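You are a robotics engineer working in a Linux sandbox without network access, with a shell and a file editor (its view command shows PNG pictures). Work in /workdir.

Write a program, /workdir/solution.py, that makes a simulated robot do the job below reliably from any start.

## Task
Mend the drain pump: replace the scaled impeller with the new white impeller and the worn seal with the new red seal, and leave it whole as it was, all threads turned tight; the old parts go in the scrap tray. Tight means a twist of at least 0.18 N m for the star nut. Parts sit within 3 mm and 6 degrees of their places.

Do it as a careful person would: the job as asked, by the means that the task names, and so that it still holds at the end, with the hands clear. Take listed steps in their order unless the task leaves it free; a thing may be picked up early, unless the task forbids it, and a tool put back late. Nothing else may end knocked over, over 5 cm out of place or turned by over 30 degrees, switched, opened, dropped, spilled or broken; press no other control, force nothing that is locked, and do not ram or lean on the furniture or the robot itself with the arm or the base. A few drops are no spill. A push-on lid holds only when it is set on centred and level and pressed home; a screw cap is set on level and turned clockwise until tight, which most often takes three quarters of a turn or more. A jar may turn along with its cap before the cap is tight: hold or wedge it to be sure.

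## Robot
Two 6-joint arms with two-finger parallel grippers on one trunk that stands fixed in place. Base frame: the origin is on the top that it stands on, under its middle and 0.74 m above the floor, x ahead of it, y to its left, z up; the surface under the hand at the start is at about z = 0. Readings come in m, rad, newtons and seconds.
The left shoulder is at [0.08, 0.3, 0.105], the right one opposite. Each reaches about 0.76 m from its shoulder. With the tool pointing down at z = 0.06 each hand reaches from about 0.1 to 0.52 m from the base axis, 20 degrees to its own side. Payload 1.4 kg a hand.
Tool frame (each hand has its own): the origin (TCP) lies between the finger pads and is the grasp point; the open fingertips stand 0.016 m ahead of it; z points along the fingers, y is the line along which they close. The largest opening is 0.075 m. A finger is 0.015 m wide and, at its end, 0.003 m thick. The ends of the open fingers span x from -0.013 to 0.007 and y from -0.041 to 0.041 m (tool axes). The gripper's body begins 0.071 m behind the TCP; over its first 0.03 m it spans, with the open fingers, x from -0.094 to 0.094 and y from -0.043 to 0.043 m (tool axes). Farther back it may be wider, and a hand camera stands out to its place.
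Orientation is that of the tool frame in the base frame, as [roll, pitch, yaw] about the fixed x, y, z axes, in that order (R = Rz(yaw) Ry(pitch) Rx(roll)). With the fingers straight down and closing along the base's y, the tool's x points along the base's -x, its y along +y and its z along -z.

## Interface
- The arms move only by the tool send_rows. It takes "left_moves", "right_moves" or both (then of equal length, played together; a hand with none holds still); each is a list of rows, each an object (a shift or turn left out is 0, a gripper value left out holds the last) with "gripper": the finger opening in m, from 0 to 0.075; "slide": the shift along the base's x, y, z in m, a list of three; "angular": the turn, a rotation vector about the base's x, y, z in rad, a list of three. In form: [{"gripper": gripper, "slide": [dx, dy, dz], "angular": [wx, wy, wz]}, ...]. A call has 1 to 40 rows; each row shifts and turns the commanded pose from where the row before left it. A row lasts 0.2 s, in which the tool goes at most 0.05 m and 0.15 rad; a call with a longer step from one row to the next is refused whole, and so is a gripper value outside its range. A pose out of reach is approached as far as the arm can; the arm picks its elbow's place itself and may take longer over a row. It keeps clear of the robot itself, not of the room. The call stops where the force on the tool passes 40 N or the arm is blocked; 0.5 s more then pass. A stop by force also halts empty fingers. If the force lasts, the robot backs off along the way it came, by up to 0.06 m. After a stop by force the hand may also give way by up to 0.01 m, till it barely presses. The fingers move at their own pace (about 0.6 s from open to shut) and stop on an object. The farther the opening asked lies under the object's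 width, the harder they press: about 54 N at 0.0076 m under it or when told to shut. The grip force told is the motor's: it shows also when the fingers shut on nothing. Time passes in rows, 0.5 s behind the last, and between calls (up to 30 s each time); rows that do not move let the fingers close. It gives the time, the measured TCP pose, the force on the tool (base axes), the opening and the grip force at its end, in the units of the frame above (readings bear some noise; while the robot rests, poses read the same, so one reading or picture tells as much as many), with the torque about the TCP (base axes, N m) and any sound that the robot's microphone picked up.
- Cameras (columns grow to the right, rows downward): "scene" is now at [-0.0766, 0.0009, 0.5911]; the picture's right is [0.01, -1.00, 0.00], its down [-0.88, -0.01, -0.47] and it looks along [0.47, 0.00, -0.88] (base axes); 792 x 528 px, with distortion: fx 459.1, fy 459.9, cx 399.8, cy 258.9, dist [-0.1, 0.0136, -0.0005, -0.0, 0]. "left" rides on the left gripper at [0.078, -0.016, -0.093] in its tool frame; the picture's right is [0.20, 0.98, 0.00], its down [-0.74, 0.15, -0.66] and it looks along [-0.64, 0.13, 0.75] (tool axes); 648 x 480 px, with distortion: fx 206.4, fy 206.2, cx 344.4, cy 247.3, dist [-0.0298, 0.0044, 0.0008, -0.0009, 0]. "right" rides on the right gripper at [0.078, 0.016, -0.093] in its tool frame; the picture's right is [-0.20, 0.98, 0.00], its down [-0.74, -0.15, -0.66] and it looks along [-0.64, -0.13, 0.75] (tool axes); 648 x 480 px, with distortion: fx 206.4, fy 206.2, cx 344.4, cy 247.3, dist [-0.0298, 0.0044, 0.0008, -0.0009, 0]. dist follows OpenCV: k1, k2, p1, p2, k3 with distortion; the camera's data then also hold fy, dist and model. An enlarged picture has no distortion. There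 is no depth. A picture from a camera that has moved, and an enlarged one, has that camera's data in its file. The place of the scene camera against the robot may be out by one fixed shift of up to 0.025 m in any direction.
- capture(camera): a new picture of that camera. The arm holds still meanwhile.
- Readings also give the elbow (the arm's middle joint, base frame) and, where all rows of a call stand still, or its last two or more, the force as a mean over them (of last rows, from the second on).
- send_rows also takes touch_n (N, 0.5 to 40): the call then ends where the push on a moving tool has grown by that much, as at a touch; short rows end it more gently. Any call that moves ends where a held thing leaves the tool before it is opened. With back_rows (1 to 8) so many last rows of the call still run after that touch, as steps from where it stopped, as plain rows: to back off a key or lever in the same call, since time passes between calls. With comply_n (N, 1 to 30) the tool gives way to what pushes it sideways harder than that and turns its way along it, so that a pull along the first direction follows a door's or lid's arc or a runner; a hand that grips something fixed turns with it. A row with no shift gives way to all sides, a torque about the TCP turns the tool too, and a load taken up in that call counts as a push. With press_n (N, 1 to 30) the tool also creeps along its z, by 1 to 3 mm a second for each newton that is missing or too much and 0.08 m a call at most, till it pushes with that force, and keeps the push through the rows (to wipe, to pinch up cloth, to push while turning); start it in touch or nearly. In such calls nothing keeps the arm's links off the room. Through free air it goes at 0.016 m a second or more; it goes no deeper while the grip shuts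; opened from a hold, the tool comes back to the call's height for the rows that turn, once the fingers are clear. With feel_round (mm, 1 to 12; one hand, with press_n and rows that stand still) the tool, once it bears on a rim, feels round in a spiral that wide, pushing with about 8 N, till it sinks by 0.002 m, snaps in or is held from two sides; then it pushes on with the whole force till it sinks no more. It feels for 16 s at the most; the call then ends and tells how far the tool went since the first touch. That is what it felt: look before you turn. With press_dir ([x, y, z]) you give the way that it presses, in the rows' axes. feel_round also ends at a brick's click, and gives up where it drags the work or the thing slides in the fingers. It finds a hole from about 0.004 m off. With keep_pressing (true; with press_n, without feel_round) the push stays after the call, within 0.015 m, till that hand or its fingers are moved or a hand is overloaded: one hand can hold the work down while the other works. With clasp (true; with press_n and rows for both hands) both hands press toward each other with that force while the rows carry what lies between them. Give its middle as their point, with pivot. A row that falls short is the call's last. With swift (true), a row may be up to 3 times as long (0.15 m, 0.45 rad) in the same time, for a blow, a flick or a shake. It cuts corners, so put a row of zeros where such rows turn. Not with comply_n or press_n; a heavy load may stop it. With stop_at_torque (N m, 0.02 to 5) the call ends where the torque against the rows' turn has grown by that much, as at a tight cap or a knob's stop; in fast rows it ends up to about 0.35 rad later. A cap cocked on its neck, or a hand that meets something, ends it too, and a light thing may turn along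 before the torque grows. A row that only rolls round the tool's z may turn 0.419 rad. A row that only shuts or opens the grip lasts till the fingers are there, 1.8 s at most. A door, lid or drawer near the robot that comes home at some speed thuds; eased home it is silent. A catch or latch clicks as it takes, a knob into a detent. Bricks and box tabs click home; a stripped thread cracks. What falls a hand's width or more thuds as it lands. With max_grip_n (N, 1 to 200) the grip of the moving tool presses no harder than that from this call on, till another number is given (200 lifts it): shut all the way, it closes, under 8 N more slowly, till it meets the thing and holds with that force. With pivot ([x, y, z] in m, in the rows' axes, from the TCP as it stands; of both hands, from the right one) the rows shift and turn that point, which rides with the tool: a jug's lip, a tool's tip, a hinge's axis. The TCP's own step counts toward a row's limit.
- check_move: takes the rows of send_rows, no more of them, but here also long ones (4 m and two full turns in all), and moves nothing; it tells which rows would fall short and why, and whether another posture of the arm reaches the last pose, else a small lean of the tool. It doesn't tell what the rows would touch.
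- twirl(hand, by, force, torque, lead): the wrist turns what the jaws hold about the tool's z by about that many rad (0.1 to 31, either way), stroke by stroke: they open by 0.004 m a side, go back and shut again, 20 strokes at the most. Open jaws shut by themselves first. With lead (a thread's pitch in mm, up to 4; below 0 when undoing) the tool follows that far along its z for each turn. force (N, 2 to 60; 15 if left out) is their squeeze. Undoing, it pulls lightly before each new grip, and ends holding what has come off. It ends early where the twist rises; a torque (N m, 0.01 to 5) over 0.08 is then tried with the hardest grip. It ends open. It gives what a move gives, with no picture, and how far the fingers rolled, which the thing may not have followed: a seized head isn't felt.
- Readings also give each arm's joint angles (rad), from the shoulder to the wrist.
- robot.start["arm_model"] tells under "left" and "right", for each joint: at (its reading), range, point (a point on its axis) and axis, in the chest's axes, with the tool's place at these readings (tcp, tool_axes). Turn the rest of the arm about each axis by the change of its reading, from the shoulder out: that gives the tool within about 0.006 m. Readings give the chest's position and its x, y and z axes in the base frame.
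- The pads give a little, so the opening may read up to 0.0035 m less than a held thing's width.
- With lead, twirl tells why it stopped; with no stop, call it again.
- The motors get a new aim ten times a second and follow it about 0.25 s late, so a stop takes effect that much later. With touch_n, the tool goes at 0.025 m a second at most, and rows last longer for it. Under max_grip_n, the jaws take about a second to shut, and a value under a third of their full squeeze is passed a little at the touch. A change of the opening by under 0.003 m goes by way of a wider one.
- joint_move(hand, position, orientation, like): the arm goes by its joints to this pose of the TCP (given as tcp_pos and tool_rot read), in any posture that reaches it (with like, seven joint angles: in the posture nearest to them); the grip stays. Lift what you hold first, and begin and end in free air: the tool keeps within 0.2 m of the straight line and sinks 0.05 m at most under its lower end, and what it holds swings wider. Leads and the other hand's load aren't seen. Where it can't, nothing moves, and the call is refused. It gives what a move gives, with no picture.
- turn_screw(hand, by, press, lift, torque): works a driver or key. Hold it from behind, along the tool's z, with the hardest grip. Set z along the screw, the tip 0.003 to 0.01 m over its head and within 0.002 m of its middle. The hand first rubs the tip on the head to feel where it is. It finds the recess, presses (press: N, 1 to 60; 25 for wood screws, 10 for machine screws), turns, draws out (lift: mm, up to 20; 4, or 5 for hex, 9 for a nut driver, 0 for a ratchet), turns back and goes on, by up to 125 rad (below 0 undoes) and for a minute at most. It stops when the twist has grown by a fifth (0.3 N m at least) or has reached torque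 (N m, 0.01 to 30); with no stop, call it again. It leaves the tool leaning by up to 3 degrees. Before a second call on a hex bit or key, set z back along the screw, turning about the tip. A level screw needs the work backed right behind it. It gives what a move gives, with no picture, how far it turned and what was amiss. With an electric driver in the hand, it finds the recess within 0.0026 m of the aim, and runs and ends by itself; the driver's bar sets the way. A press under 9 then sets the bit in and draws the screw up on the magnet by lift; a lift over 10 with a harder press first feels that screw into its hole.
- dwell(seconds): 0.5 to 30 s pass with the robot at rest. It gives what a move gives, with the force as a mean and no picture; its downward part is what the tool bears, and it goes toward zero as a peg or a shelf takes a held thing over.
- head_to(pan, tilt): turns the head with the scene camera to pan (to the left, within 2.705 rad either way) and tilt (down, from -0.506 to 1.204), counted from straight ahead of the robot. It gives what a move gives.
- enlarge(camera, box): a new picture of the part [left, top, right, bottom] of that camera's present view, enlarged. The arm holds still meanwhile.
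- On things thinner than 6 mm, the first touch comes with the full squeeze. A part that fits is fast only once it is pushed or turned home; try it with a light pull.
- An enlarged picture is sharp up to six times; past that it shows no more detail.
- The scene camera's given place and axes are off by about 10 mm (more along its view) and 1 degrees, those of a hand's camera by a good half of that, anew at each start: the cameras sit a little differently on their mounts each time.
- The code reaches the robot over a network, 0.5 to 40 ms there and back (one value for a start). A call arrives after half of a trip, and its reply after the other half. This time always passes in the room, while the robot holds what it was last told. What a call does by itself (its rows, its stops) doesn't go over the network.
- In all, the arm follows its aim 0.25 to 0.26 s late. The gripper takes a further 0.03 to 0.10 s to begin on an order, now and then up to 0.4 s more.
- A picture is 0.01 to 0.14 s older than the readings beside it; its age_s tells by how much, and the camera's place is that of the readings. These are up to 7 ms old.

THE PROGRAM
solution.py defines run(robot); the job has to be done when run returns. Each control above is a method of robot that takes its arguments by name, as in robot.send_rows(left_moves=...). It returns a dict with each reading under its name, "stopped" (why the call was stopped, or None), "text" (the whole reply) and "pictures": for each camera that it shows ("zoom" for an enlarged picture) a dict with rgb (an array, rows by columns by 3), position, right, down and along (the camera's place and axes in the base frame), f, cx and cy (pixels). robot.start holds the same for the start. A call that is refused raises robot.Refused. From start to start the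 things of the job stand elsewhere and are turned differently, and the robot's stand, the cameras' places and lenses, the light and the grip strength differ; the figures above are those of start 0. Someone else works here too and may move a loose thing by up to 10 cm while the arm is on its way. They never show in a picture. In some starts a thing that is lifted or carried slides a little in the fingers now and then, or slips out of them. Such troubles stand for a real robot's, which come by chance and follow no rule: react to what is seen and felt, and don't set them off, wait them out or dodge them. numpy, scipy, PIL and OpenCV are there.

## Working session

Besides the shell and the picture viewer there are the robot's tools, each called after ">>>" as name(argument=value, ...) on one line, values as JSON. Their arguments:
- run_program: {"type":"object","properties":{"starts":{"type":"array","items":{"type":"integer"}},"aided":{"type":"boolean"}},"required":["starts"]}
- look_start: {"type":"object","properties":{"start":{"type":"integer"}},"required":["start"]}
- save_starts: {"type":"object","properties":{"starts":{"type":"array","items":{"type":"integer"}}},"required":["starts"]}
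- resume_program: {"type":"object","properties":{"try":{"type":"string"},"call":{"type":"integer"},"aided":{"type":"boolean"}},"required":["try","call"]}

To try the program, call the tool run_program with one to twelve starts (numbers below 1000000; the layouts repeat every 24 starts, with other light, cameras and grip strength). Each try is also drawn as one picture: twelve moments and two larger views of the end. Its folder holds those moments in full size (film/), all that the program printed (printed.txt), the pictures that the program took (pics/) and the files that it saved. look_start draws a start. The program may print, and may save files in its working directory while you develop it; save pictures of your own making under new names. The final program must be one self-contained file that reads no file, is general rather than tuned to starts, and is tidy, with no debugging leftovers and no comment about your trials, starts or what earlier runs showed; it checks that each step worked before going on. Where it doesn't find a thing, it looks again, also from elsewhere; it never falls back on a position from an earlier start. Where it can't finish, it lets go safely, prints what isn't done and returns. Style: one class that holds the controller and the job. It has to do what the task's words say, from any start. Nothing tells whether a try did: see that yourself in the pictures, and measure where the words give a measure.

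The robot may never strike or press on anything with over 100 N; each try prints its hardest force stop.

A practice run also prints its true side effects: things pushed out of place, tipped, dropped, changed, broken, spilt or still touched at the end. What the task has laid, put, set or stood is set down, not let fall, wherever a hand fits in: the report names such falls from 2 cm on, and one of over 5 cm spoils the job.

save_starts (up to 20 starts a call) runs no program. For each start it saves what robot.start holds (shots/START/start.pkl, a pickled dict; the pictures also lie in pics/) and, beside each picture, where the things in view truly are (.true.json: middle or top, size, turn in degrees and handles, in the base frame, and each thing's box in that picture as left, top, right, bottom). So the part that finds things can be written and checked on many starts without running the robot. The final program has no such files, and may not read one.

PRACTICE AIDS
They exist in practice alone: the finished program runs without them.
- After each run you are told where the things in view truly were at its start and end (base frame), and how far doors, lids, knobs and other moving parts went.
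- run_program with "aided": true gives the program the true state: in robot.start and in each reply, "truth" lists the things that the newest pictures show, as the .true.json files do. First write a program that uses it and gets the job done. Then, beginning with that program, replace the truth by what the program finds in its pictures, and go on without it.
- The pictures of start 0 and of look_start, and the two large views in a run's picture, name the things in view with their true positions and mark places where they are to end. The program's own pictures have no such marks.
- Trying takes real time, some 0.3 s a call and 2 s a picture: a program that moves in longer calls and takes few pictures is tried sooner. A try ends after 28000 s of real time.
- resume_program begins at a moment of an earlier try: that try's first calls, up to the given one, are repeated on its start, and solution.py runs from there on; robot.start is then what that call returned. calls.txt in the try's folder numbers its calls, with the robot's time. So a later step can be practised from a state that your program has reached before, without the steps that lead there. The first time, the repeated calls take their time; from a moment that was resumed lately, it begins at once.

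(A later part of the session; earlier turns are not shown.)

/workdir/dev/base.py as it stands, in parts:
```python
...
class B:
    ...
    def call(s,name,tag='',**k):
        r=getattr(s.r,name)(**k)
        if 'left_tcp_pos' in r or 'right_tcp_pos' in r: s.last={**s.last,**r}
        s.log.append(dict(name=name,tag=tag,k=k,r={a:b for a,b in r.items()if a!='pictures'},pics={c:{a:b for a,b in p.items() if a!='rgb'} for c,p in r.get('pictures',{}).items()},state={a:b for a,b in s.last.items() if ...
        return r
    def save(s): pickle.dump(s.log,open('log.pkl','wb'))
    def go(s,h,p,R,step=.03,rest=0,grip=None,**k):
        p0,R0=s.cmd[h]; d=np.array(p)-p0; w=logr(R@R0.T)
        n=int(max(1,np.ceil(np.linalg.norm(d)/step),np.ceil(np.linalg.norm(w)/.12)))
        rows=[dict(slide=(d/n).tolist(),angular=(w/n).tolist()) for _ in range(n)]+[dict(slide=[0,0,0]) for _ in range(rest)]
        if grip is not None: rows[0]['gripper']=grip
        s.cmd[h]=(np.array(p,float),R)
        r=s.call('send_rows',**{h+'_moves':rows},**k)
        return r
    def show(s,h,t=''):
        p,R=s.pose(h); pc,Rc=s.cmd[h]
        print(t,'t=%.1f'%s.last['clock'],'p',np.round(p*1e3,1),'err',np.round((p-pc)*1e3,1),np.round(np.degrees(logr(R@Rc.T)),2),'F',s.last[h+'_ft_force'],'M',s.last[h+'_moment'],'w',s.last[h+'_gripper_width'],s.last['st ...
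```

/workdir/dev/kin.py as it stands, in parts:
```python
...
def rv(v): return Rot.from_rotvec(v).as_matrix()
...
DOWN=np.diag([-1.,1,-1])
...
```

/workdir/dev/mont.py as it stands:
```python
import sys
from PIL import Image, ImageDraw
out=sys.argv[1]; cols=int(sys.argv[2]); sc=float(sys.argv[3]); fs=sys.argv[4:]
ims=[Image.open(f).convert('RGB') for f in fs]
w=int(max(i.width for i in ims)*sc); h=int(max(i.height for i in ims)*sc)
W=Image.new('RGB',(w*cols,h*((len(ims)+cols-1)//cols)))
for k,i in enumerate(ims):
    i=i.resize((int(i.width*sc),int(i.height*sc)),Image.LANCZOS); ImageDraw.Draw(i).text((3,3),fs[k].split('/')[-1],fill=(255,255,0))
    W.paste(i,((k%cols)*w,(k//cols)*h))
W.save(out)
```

View /workdir/v/a.png

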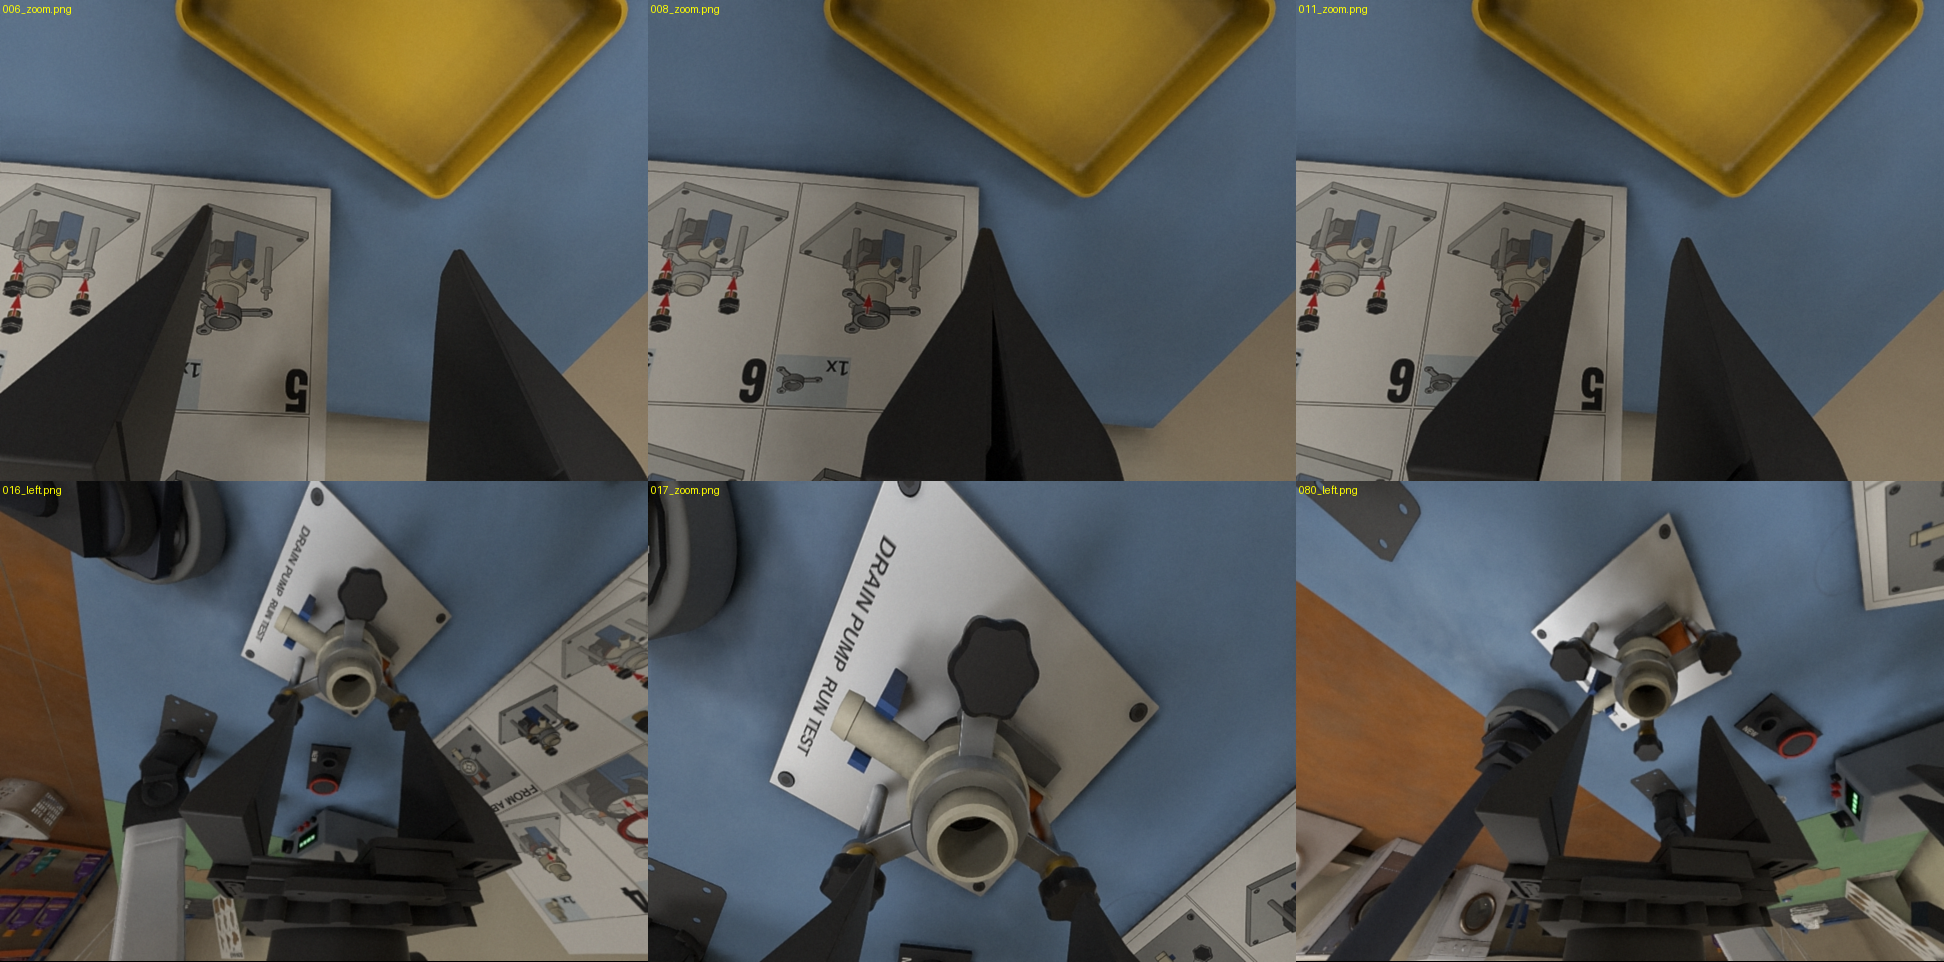

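```bash
cd /workdir; cat > dev/e2.py <<'EOF'
def run(robot):
    b=B(robot)
    try:
        T={t['name']:t for t in robot.start['truth']}
        y0=T['pump housing']['centre'][1]
        for h,sg in (('left',1),('right',-1)):
            base=np.array([.06,.3*sg]); c=np.array([.185,y0])
            if np.linalg.norm(c-base)>.4: continue
            p0,R0=b.pose(h)
            b.go(h,[p0[0]-.03,p0[1],.165],rv([0,-.15,0])@DOWN)
            b.go(h,[.27,.3*sg,.165],rv([0,-.15,0])@DOWN)
            for g in (0.0,0.025,0.05,0.075):
                b.go(h,*b.cmd[h],grip=g,rest=4)
                b.call('enlarge',tag='finger',camera=h,box=[170,170,540,444])
            def pose(xy,z,roll,tilt,side=0):
                az=np.arctan2(*(xy-base)[::-1])
                return np.r_[xy,z],rv([0,0,az])@rv([side,0,0])@rv([0,-tilt,0])@rv([0,0,roll])@DOWN
            u=(c-base)/np.linalg.norm(c-base); n=np.array([-u[1],u[0]])
            b.go(h,*pose(c-.05*u,.175,0,.15))
            for du,dn,z,roll,tilt,side in [(-.03,0,.17,0,.15,0),(0,0,.155,0,0.03,0),(.04,0,.16,0,.15,0),(.04,0,.16,.7,.15,0),(.04,0,.16,1.4,.15,0),(0,0,.16,1.9,.1,0),(0,.04,.16,.7,.1,0),(0,-.04,.16,-.7,.1,0),(.04,0,.16,-1.4,.15,0),(0,0,.16,-1.9,.1,0),(0,0,.2,0,.4,0),(-.08,0,.16,0,.3,0),(0,0,.18,0,.2,.3),(0,0,.18,0,.2,-.3),(-.05,0,.175,0,.15,0)]:
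                b.go(h,*pose(c+du*u+dn*n,z,roll,tilt,side));b.show(h)
                b.call('enlarge',tag='pump',camera=h,box=[140,0,540,296])
            b.go(h,[.27,.3*sg,.165],rv([0,-.15,0])@DOWN)
    finally: b.save()
EOF
cat dev/kin.py dev/base.py dev/e2.py > solution.py
```

```text
(no output)
```

>>> run_program(starts=[0,16,2,1], aided=true)

```text
start 0: the program ran to its end; ended at 79 s after 84 calls; force stops 0; side effects: none; picture: runs/005_start0/film.png
truly, at the start (base frame, m): white impeller middle [0.254, -0.384, 0.027], turned 33.0 degrees; red seal middle [0.315, -0.257, 0.021], turned -66.0 degrees; pump housing middle [0.167, 0.0, 0.091], turned -90.0 degrees; clamp ring middle [0.2, 0.0, 0.097], turned -90.0 degrees; star nut middle [0.243, 0.0, 0.105], turned -90.0 degrees; star nut middle [0.156, 0.05, 0.105], turned -90.0 degrees; star nut middle [0.156, -0.05, 0.105], turned -90.0 degrees; worn seal middle [0.185, 0.0, 0.058], turned -90.0 degrees; scrap top [0.262, 0.326, 0.004], turned -112.0 degrees; scrap tray middle [0.262, 0.326, 0.015], turned -112.0 degrees; spares block middle [0.302, -0.228, 0.011], turned -66.0 degrees; bench meter middle [0.49, -0.46, 0.045], turned -90.0 degrees; second bench meter range knob middle [0.363, -0.521, 0.05], turned to 0.0 degrees (shut 0.0, open 180.0); pump leaflet middle [0.486, 0.123, 0.133], turned -83.0 degrees
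truly, at the end (base frame, m): white impeller middle [0.254, -0.384, 0.027], turned 33.0 degrees; red seal middle [0.315, -0.257, 0.021], turned -66.0 degrees; pump housing middle [0.167, 0.0, 0.091], turned -90.0 degrees; clamp ring middle [0.2, 0.0, 0.097], turned -90.0 degrees; star nut middle [0.243, 0.0, 0.105], turned -90.0 degrees; star nut middle [0.156, 0.05, 0.105], turned -90.0 degrees; star nut middle [0.156, -0.05, 0.105], turned -90.0 degrees; worn seal middle [0.185, 0.0, 0.058], turned -90.0 degrees; scrap top [0.262, 0.326, 0.004], turned -112.0 degrees; scrap tray middle [0.262, 0.326, 0.015], turned -112.0 degrees; spares block middle [0.302, -0.228, 0.011], turned -66.0 degrees; second bench meter range knob middle [0.363, -0.521, 0.05], turned to 0.0 degrees (shut 0.0, open 180.0); pump leaflet middle [0.486, 0.123, 0.133], turned -83.0 degrees; bench meter middle [0.49, -0.46, 0.045], turned -90.0 degrees
truly, parts that move: second bench meter range knob turns from 0 (shut) to 180 (open) degrees: 0 at the start, 0 to 0 on the way, 0 at the end
198.5] err [-1.6  0.7 -1.5] [ 0.55  0.32 -0.47] F [-0.6, 0.0, -0.6] M [0.0, 0.02, 0.0] w 0.0749 None
 t=32.4 p [154.2  73.2 159.8] err [-0.  -0.6 -0.2] [ 0.01 -0.03  0.09] F [0.2, -1.9, 1.5] M [0.04, 0.03, -0.03] w 0.0749 None
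 t=33.5 p [184.5   0.4 178.7] err [-0.5  0.4 -1.3] [-0.26  0.04  0.22] F [0.1, 2.3, -2.1] M [-0.02, 0.01, 0.04] w 0.0749 None
 t=35.3 p [184.6  -0.3 182.2] err [-0.4 -0.3  2.2] [-0.18 -0.41  0.2 ] F [-1.3, 2.4, -2.0] M [-0.03, -0.02, 0.01] w 0.0749 None
 t=36.4 p [165.7  45.9 173.7] err [-0.1 -0.3 -1.3] [-0.25 -0.01  0.18] F [0.2, 0.8, -0.6] M [-0.02, -0.04, 0.02] w 0.0749 None
 t=51.5 p [173.6 -30.3 169.8] err [ 0.1 -2.6 -0.2] [-0.02 -0.34 -0.24] F [-0.3, -2.6, -1.1] M [0.1, 0.01, -0.01] w 0.0749 None
 t=52.5 p [185.    0.5 154.2] err [ 0.   0.5 -0.8] [ 0.45 -0.41 -0.09] F [-0.8, -0.5, 0.1] M [-0.05, -0.03, -0.01] w 0.0749 None
 t=53.5 p [198.9  36.6 158.8] err [-1.5 -0.3 -1.2] [-0.3   0.03 -0.09] F [-0.4, -3.1, -1.4] M [0.0, -0.02, 0.03] w 0.0749 None
 t=55.2 p [201.5  37.2 158.1] err [ 1.1  0.3 -1.9] [-0.33  0.16 -0.26] F [0.4, 1.4, 0.2] M [0.0, 0.02, -0.01] w 0.0749 None
 t=56.9 p [201.8  37.1 158. ] err [ 1.4  0.2 -2. ] [-0.53  0.37 -0.29] F [-0.3, 1.1, -0.5] M [-0.03, 0.02, -0.02] w 0.0749 None
 t=58.5 p [186.    2.  159.9] err [ 1.   2.  -0.1] [ 0.17  0.   -0.45] F [0.2, 0.8, 0.8] M [0.0, 0.01, -0.02] w 0.0749 None
 t=60.8 p [149.2  15.4 160.1] err [1.1 0.  0.1] [ 0.3  -0.3   0.12] F [0.0, -0.3, -0.2] M [-0.03, 0.03, 0.07] w 0.0749 None
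 t=64.1 p [220.9 -14.9 158.7] err [-1.   0.5 -1.3] [-0.15 -0.09  0.36] F [0.8, 1.6, 0.0] M [0.02, -0.01, -0.02] w 0.0749 None
 t=65.7 p [201.7  36.5 159.3] err [ 1.3 -0.4 -0.7] [-0.08 -0.02  0.07] F [1.4, 1.3, 1.5] M [-0.02, -0.01, 0.05] w 0.0749 None
 t=67.3 p [186.1   1.3 159.7] err [ 1.1  1.3 -0.3] [ 0.08 -0.17  0.39] F [0.0, 0.7, 0.6] M [-0.01, -0.01, 0.02] w 0.0749 None
 t=71.0 p [185.8  -0.8 198. ] err [ 0.8 -0.8 -2. ] [-0.55  0.02 -0.27] F [0.8, 1.8, 0.6] M [-0.03, 0.03, 0.03] w 0.0749 None
 t=72.1 p [155.8 -73.7 160.6] err [1.6 0.1 0.6] [ 0.18 -0.17  0.18] F [0.4, -0.9, -0.7] M [-0.01, 0.05, 0.01] w 0.0749 None
 t=73.2 p [185.   -0.3 179.9] err [ 0.  -0.3 -0.1] [-0.1  -0.34 -0.33] F [-1.4, -1.9, -1.4] M [0.02, -0.04, 0.0] w 0.0749 None
 t=75.0 p [1.854e+02 1.000e-01 1.804e+02] err [0.4 0.1 0.4] [0.4  0.11 0.43] F [0.4, -0.2, -0.4] M [0.01, -0.01, 0.03] w 0.0749 None
 t=76.1 p [166.5 -44.6 175.2] err [0.7 1.6 0.2] [-0.07 -0.31  0.27] F [0.1, 1.5, 0.4] M [-0.01, 0.03, 0.03] w 0.0749 None

start 16: the program ran to its end; ended at 82 s after 84 calls; force stops 0; side effects: none; picture: runs/005_start16/film.png
truly, at the start (base frame, m): white impeller middle [0.337, -0.19, 0.027], turned 72.0 degrees; red seal middle [0.174, -0.225, 0.021], turned -115.0 degrees; pump housing middle [0.167, 0.05, 0.091], turned -90.0 degrees; clamp ring middle [0.2, 0.05, 0.097], turned -90.0 degrees; star nut middle [0.243, 0.05, 0.105], turned -90.0 degrees; star nut middle [0.156, 0.1, 0.105], turned -90.0 degrees; star nut middle [0.156, 0.0, 0.105], turned -90.0 degrees; worn seal middle [0.185, 0.05, 0.058], turned -90.0 degrees; scrap top [0.278, 0.341, 0.004], turned -72.0 degrees; scrap tray middle [0.278, 0.341, 0.015], turned -72.0 degrees; bench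 meter middle [0.49, -0.41, 0.045], turned -90.0 degrees; second bench meter range knob middle [0.363, -0.471, 0.05], turned to 0.0 degrees (shut 0.0, open 180.0); spares block middle [0.188, -0.196, 0.011], turned -115.0 degrees; pump leaflet middle [0.502, -0.004, 0.133], turned -85.0 degrees; notebook middle [0.505, -0.694, 0.007], turned -95.0 degrees
truly, at the end (base frame, m): white impeller middle [0.337, -0.19, 0.027], turned 72.0 degrees; red seal middle [0.174, -0.225, 0.021], turned -115.0 degrees; pump housing middle [0.167, 0.05, 0.091], turned -90.0 degrees; clamp ring middle [0.2, 0.05, 0.097], turned -90.0 degrees; star nut middle [0.243, 0.05, 0.105], turned -90.0 degrees; star nut middle [0.156, 0.1, 0.105], turned -90.0 degrees; star nut middle [0.156, 0.0, 0.105], turned -90.0 degrees; worn seal middle [0.185, 0.05, 0.058], turned -90.0 degrees; scrap top [0.278, 0.341, 0.004], turned -72.0 degrees; scrap tray middle [0.278, 0.341, 0.015], turned -72.0 degrees; spares block middle [0.188, -0.196, 0.011], turned -115.0 degrees; second bench meter range knob middle [0.363, -0.471, 0.05], turned to 0.0 degrees (shut 0.0, open 180.0); bench meter middle [0.49, -0.41, 0.045], turned -90.0 degrees; pump leaflet middle [0.502, -0.004, 0.133], turned -85.0 degrees
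truly, parts that move: second bench meter range knob turns from 0 (shut) to 180 (open) degrees: 0 at the start, 0 to 0 on the way, 0 at the end
7. ] err [-1.9  1.  -3. ] [ 0.53  0.48 -0.28] F [-0.3, 0.1, -0.2] M [0.01, -0.02, 0.0] w 0.0751 None
 t=34.0 p [150.2 121.3 161.4] err [ 1.  -0.3  1.4] [-0.48 -0.2   0.02] F [0.4, 0.1, 0.0] M [-0.07, 0.01, -0.05] w 0.0751 None
 t=35.1 p [184.7  54.1 182.7] err [-0.3  4.1  2.7] [-0.12 -0.16  0.1 ] F [0.2, 2.4, -1.7] M [-0.05, 0.02, -0.05] w 0.0751 None
 t=36.9 p [185.2  49.9 182. ] err [ 0.2 -0.1  2. ] [-0.2  -0.58  0.41] F [0.3, -0.8, 0.0] M [-0.03, -0.02, 0.05] w 0.0751 None
 t=38.0 p [163.3  94.7 176.1] err [ 0.7 -0.   1.1] [-0.22 -0.21  0.22] F [0.4, -0.9, -1.2] M [-0.07, -0.02, -0.01] w 0.0751 None
 t=53.6 p [175.5  18.2 169.4] err [ 0.6 -3.5 -0.6] [-0.11 -0.3  -0.52] F [-1.4, -2.1, -1.7] M [0.0, -0.04, -0.05] w 0.0751 None
 t=54.8 p [183.3  43.3 156.4] err [-1.7 -6.7  1.4] [ 1.46 -0.86 -0.25] F [-1.6, -2.7, -1.7] M [-0.01, -0.05, 0.0] w 0.0751 None
 t=55.9 p [196.   80.2 160.6] err [-2.5 -7.5  0.6] [ 1.27 -0.36 -0.11] F [-1.1, -3.6, -2.1] M [0.03, -0.02, 0.0] w 0.0751 None
 t=57.8 p [197.3  80.8 158.5] err [-1.2 -6.9 -1.5] [ 0.75  0.67 -0.46] F [-2.1, -2.2, -2.3] M [0.01, -0.03, -0.01] w 0.0751 None
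 t=59.5 p [196.7  80.8 160.1] err [-1.8 -6.9  0.1] [ 0.24  1.15 -0.16] F [0.1, 1.0, 0.2] M [-0.04, 0.02, -0.01] w 0.0751 None
 t=61.1 p [182.8  44.8 161.1] err [-2.2 -5.2  1.1] [-0.1   1.34 -0.04] F [-0.6, 0.1, 0.9] M [0.02, 0.0, 0.02] w 0.0751 None
 t=63.7 p [144.6  56.4 162.2] err [-2.7 -7.1  2.2] [1.67 0.59 0.33] F [-0.4, -0.2, -0.4] M [0.04, -0.05, 0.07] w 0.0751 None
 t=67.0 p [219.3  31.1 158.9] err [-3.4 -5.4 -1.1] [ 0.3  -1.09  0.24] F [0.3, 0.9, -0.1] M [0.0, 0.02, 0.01] w 0.0751 None
 t=68.6 p [195.   78.9 161.6] err [-3.5 -8.8  1.6] [-0.59 -1.27 -0.04] F [-0.1, -1.1, -1.1] M [0.0, 0.02, -0.01] w 0.0751 None
 t=70.2 p [182.3  44.8 160.2] err [-2.7 -5.2  0.2] [-0.92 -0.97  0.01] F [-0.2, 0.1, -0.8] M [0.0, -0.01, 0.02] w 0.0751 None
 t=73.9 p [182.7  42.3 200.3] err [-2.3 -7.7  0.3] [ 1.16 -0.51 -0.39] F [0.8, 1.3, 0.8] M [0.01, 0.02, 0.03] w 0.0751 None
 t=75.1 p [154.8 -31.2 160.9] err [-3.3 -5.9  0.9] [ 0.96 -0.55  0.1 ] F [1.4, 1.7, 1.6] M [-0.03, 0.0, 0.02] w 0.0751 None
 t=76.2 p [182.1  42.5 182.5] err [-2.9 -7.5  2.5] [ 1.17 -0.76 -0.58] F [-1.8, -2.5, -0.4] M [0.0, -0.01, -0.02] w 0.0751 None
 t=78.0 p [183.4  43.5 183. ] err [-1.6 -6.5  3. ] [ 1.52 -0.31  0.25] F [0.2, -2.3, -0.9] M [0.02, 0.01, 0.01] w 0.0751 None
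 t=79.2 p [165.2  -3.2 176.1] err [-3.  -6.1  1.1] [ 1.06 -0.6  -0.16] F [0.4, 0.3, 0.2] M [-0.02, 0.0, 0.01] w 0.0751 None

start 2: the program ran to its end; ended at 40 s after 42 calls; force stops 0; side effects: none; picture: runs/005_start2/film.png
truly, at the start (base frame, m): white impeller middle [0.098, -0.123, 0.027], turned -106.0 degrees; red seal middle [0.29, -0.078, 0.021], turned -67.0 degrees; pump housing middle [0.167, 0.15, 0.091], turned -90.0 degrees; clamp ring middle [0.2, 0.15, 0.097], turned -90.0 degrees; star nut middle [0.243, 0.15, 0.105], turned -90.0 degrees; star nut middle [0.156, 0.2, 0.105], turned -90.0 degrees; star nut middle [0.156, 0.1, 0.105], turned -90.0 degrees; worn seal middle [0.185, 0.15, 0.058], turned -90.0 degrees; second bench meter range knob middle [0.363, -0.371, 0.05], turned to 0.0 degrees (shut 0.0, open 180.0); bench meter middle [0.49, -0.31, 0.045], turned -90.0 degrees; pump leaflet middle [0.488, 0.155, 0.133], turned -83.0 degrees; spares block middle [0.277, -0.048, 0.011], turned -67.0 degrees; notebook middle [0.505, -0.594, 0.007], turned -95.0 degrees; scrap tray middle [0.23, 0.477, 0.015], turned -54.0 degrees
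truly, at the end (base frame, m): white impeller middle [0.098, -0.123, 0.027], turned -106.0 degrees; red seal middle [0.29, -0.078, 0.021], turned -67.0 degrees; pump housing middle [0.167, 0.15, 0.091], turned -90.0 degrees; clamp ring middle [0.2, 0.15, 0.097], turned -90.0 degrees; star nut middle [0.243, 0.15, 0.105], turned -90.0 degrees; star nut middle [0.156, 0.2, 0.105], turned -90.0 degrees; star nut middle [0.156, 0.1, 0.105], turned -90.0 degrees; worn seal middle [0.185, 0.15, 0.058], turned -90.0 degrees; scrap top [0.23, 0.477, 0.004], turned -54.0 degrees; second bench meter range knob middle [0.363, -0.371, 0.05], turned to 0.0 degrees (shut 0.0, open 180.0); bench meter middle [0.49, -0.31, 0.045], turned -90.0 degrees; scrap tray middle [0.23, 0.477, 0.015], turned -54.0 degrees; pump leaflet middle [0.488, 0.155, 0.133], turned -83.0 degrees; spares block middle [0.277, -0.048, 0.011], turned -67.0 degrees; notebook middle [0.505, -0.594, 0.007], turned -95.0 degrees
truly, parts that move: second bench meter range knob turns from 0 (shut) to 180 (open) degrees: 0 at the start, 0 to 0 on the way, 0 at the end
 t=12.6 p [166.1 175.6 168.3] err [ 0.3  2.6 -1.7] [0.26 0.49 0.28] F [0.2, -0.7, 0.2] M [0.0, 0.04, 0.0] w 0.075 None
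 t=13.6 p [181.7 153.3 154.6] err [-3.3  3.3 -0.4] [0.69 0.16 0.61] F [-2.0, 1.2, -0.6] M [0.0, -0.01, 0.01] w 0.075 None
 t=14.6 p [207.8 120.7 160.3] err [-2.8  1.4  0.3] [0.09 0.34 0.17] F [-0.7, 0.1, -0.3] M [0.02, 0.01, 0.02] w 0.075 None
 t=16.3 p [210.  119.2 159.8] err [-0.6 -0.1 -0.2] [ 0.19 -0.06 -0.33] F [0.6, -0.2, 0.3] M [-0.01, -0.02, -0.05] w 0.075 None
 t=18.2 p [211.2 118.6 158.4] err [ 0.6 -0.7 -1.6] [ 0.19 -0.06 -0.35] F [0.8, -1.0, 1.6] M [-0.02, 0.04, -0.01] w 0.075 None
 t=19.8 p [186.1 150.1 160.1] err [1.1 0.1 0.1] [-0.09 -0.28 -0.55] F [0.7, -0.8, 0.2] M [0.01, -0.03, -0.04] w 0.075 None
 t=22.2 p [214.3 175.6 159.1] err [-1.4 -0.  -0.9] [0.26 0.66 0.31] F [-0.3, 0.3, -0.6] M [0.01, -0.01, 0.04] w 0.075 None
 t=26.1 p [156.1 125.3 158.8] err [ 1.8  0.9 -1.2] [-0.03  0.    0.52] F [0.2, -1.6, 1.1] M [0.03, 0.01, 0.04] w 0.075 None
 t=27.6 p [209.7 117.8 159.2] err [-0.9 -1.5 -0.8] [0.24 0.42 0.01] F [0.1, -0.7, 0.9] M [-0.02, 0.02, 0.03] w 0.075 None
 t=29.2 p [187.9 148.9 160.5] err [ 2.9 -1.1  0.5] [-0.17 -0.35  0.16] F [1.3, -0.7, 0.4] M [-0.02, -0.04, -0.02] w 0.075 None
 t=33.0 p [186.1 149.5 197.3] err [ 1.1 -0.5 -2.7] [ 0.36  0.82 -0.37] F [-0.2, 0.8, -0.9] M [-0.02, 0.0, -0.05] w 0.075 None
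 t=34.2 p [137.  211.4 161.3] err [ 3.2 -0.1  1.3] [ 0.09 -0.47 -0.7 ] F [1.5, 0.5, 0.7] M [0.0, 0.0, -0.03] w 0.075 None
 t=35.4 p [183.1 147.6 177.1] err [-1.9 -2.4 -2.9] [-0.53 -0.24 -0.12] F [-0.7, 1.1, -1.3] M [-0.01, -0.03, 0.04] w 0.075 None
 t=36.9 p [184.1 150.1 180.9] err [-0.9  0.1  0.9] [0.69 0.18 0.33] F [0.9, -0.5, 0.4] M [0.02, 0.01, 0.0] w 0.075 None
 t=38.1 p [155.7 185.6 176.3] err [ 2.7 -2.8  1.3] [-0.59 -0.37 -0.22] F [-0.2, -0.8, 1.0] M [-0.02, 0.0, 0.01] w 0.075 None

start 1: the program ran to its end; ended at 39 s after 42 calls; force stops 0; side effects: none; picture: runs/005_start1/film.png
truly, at the start (base frame, m): white impeller middle [0.279, -0.328, 0.027], turned 86.0 degrees; red seal middle [0.188, -0.499, 0.021], turned -57.0 degrees; pump housing middle [0.167, -0.15, 0.091], turned -90.0 degrees; clamp ring middle [0.2, -0.15, 0.097], turned -90.0 degrees; star nut middle [0.243, -0.15, 0.105], turned -90.0 degrees; star nut middle [0.156, -0.1, 0.105], turned -90.0 degrees; star nut middle [0.156, -0.2, 0.105], turned -90.0 degrees; scrap top [0.236, 0.103, 0.004], turned -79.0 degrees; spares block middle [0.17, -0.472, 0.011], turned -57.0 degrees; pump leaflet middle [0.45, -0.07, 0.133], turned -94.0 degrees; scrap tray middle [0.236, 0.103, 0.015], turned -79.0 degrees; bench meter middle [0.49, -0.61, 0.045], turned -90.0 degrees; second bench meter range knob middle [0.363, -0.671, 0.05], turned to 0.0 degrees (shut 0.0, open 180.0)
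truly, at the end (base frame, m): white impeller middle [0.279, -0.328, 0.027], turned 86.0 degrees; red seal middle [0.188, -0.499, 0.021], turned -57.0 degrees; pump housing middle [0.167, -0.15, 0.091], turned -90.0 degrees; clamp ring middle [0.2, -0.15, 0.097], turned -90.0 degrees; star nut middle [0.243, -0.15, 0.105], turned -90.0 degrees; star nut middle [0.156, -0.1, 0.105], turned -90.0 degrees; star nut middle [0.156, -0.2, 0.105], turned -90.0 degrees; worn seal middle [0.185, -0.15, 0.058], turned -90.0 degrees; scrap top [0.236, 0.103, 0.004], turned -79.0 degrees; spares block middle [0.17, -0.472, 0.011], turned -57.0 degrees; scrap tray middle [0.236, 0.103, 0.015], turned -79.0 degrees; pump leaflet middle [0.45, -0.07, 0.133], turned -94.0 degrees; second bench meter range knob middle [0.363, -0.671, 0.05], turned to 0.0 degrees (shut 0.0, open 180.0); bench meter middle [0.49, -0.61, 0.045], turned -90.0 degrees
truly, parts that move: second bench meter range knob turns from 0 (shut) to 180 (open) degrees: 0 at the start, 0 to 0 on the way, 0 at the end
 t=11.7 p [ 164.4 -174.4  168.9] err [-1.4 -1.4 -1.1] [-0.24  0.61 -0.32] F [0.4, 0.1, -0.3] M [0.01, 0.05, 0.02] w 0.0749 None
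 t=12.6 p [ 182.6 -151.9  153.8] err [-2.4 -1.9 -1.2] [-0.16  0.25 -0.08] F [-0.1, -0.9, -1.0] M [0.02, 0.03, 0.03] w 0.0749 None
 t=13.5 p [ 208.8 -119.9  159.4] err [-1.8 -0.6 -0.6] [-0.16  0.25 -0.01] F [-1.5, -1.5, -2.9] M [-0.03, -0.02, 0.02] w 0.0749 None
 t=15.3 p [ 210.3 -119.2  160. ] err [-0.3  0.1  0. ] [ 0.03  0.08 -0.22] F [0.9, 1.5, 1.3] M [-0.01, 0.0, 0.0] w 0.0749 None
 t=17.0 p [ 210.8 -119.3  159.7] err [ 0.2 -0.  -0.3] [ 0.25 -0.07 -0.43] F [1.4, 0.8, 1.1] M [0.04, -0.02, -0.02] w 0.0749 None
 t=18.6 p [ 187.2 -149.4  160.2] err [2.2 0.6 0.2] [ 0.31 -0.29 -0.56] F [0.6, 0.3, -0.1] M [0.05, 0.01, -0.01] w 0.0749 None
 t=20.9 p [ 154.4 -127.1  159.6] err [ 0.1 -2.7 -0.4] [-0.64 -0.14 -0.  ] F [-0.5, -1.2, -1.4] M [-0.01, -0.04, 0.02] w 0.0749 None
 t=24.6 p [ 216.6 -175.5  160. ] err [0.9 0.1 0. ] [-0.12 -0.14  0.21] F [0.0, 1.0, 0.7] M [-0.03, -0.04, -0.02] w 0.0749 None
 t=26.2 p [ 211.3 -120.6  159.7] err [ 0.7 -1.3 -0.3] [-0.34  0.02 -0.05] F [0.6, 0.6, -1.1] M [-0.01, 0.0, 0.01] w 0.0749 None
 t=27.7 p [ 186.6 -148.6  160.5] err [1.6 1.4 0.5] [ 0.24 -0.32  0.49] F [0.5, -0.2, 1.1] M [-0.02, 0.02, 0.01] w 0.0749 None
 t=31.4 p [ 184.  -151.   197.9] err [-1.  -1.  -2.1] [-0.76  0.25 -0.32] F [-0.1, 0.1, 0.4] M [-0.02, 0.01, 0.01] w 0.0749 None
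 t=32.6 p [ 135.2 -211.7  159.9] err [ 1.4 -0.2 -0.1] [ 0.16 -0.25 -0.23] F [-1.0, 0.6, 0.3] M [-0.01, -0.01, -0.05] w 0.0749 None
 t=33.7 p [ 185.  -151.5  179.7] err [ 0.  -1.5 -0.3] [-0.04 -0.13 -0.17] F [-0.7, 0.4, -1.3] M [-0.03, -0.04, 0.0] w 0.0749 None
 t=35.3 p [ 185.2 -149.4  180.6] err [0.2 0.6 0.6] [0.35 0.17 0.22] F [0.0, -0.4, 0.6] M [0.01, -0.03, 0.01] w 0.0749 None
 t=36.4 p [ 154.7 -187.1  175.1] err [1.7 1.3 0.1] [ 0.09 -0.34 -0.  ] F [0.8, 0.5, -0.1] M [-0.03, 0.0, -0.03] w 0.0749 None
```

```bash
cd /workdir; cat > /tmp/t.py <<'EOF'
import json,numpy as np
c=json.load(open('runs/003_start16/pics/006_zoom.json'))
def bp(u,v,z):
    d=np.array(c['along'])+(u-c['cx'])/c['f']*np.array(c['right'])+(v-c['cy'])/c['f']*np.array(c['down'])
    p=np.array(c['position']); return np.round((p+d*(z-p[2])/d[2])*1e3,1)
for u,v in [(240,123),(611,143),(603,525),(175,493),(254,137),(591,158),(580,498),(197,472),(281,355),(522,372)]: print(bp(u,v,.01))
for u,v in [(412,50),(248,246),(531,263)]: print(bp(u,v,.118))
print(bp(397,172,.122))
EOF
python3 /tmp/t.py; P=runs/005_start0/pics; ls $P/*.png | wc -l;  python3 dev/mont.py v/a.png 3 1 $P/015_zoom.png $P/019_zoom.png $P/023_zoom.png $P/031_zoom.png $P/035_zoom.png $P/037_zoom.png
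```

```text
[251.9 137.2  10. ]
[253.  -26.8  10. ]
[ 88.  -27.6  10. ]
[ 88.8 136.9  10. ]
[245.3 130.   10. ]
[245.  -18.2  10. ]
[ 97.5 -18.6  10. ]
[ 97.4 129.8  10. ]
[146.7 104.   10. ]
[146.2   6.4  10. ]
[228.2  54.1 118. ]
[145.2 102.9 118. ]
[145.5   5.5 118. ]
[175.1  54.2 122. ]
41Traceback (most recent call last):
  File "/workdir/dev/mont.py", line 4, in <module>
    ims=[Image.open(f).convert('RGB') for f in fs]
         ~~~~~~~~~~^^^
    fp = builtins.open(filename, "rb")
FileNotFoundError: [Errno 2] No such file or directory: 'runs/005_start0/pics/023_zoom.png'
```

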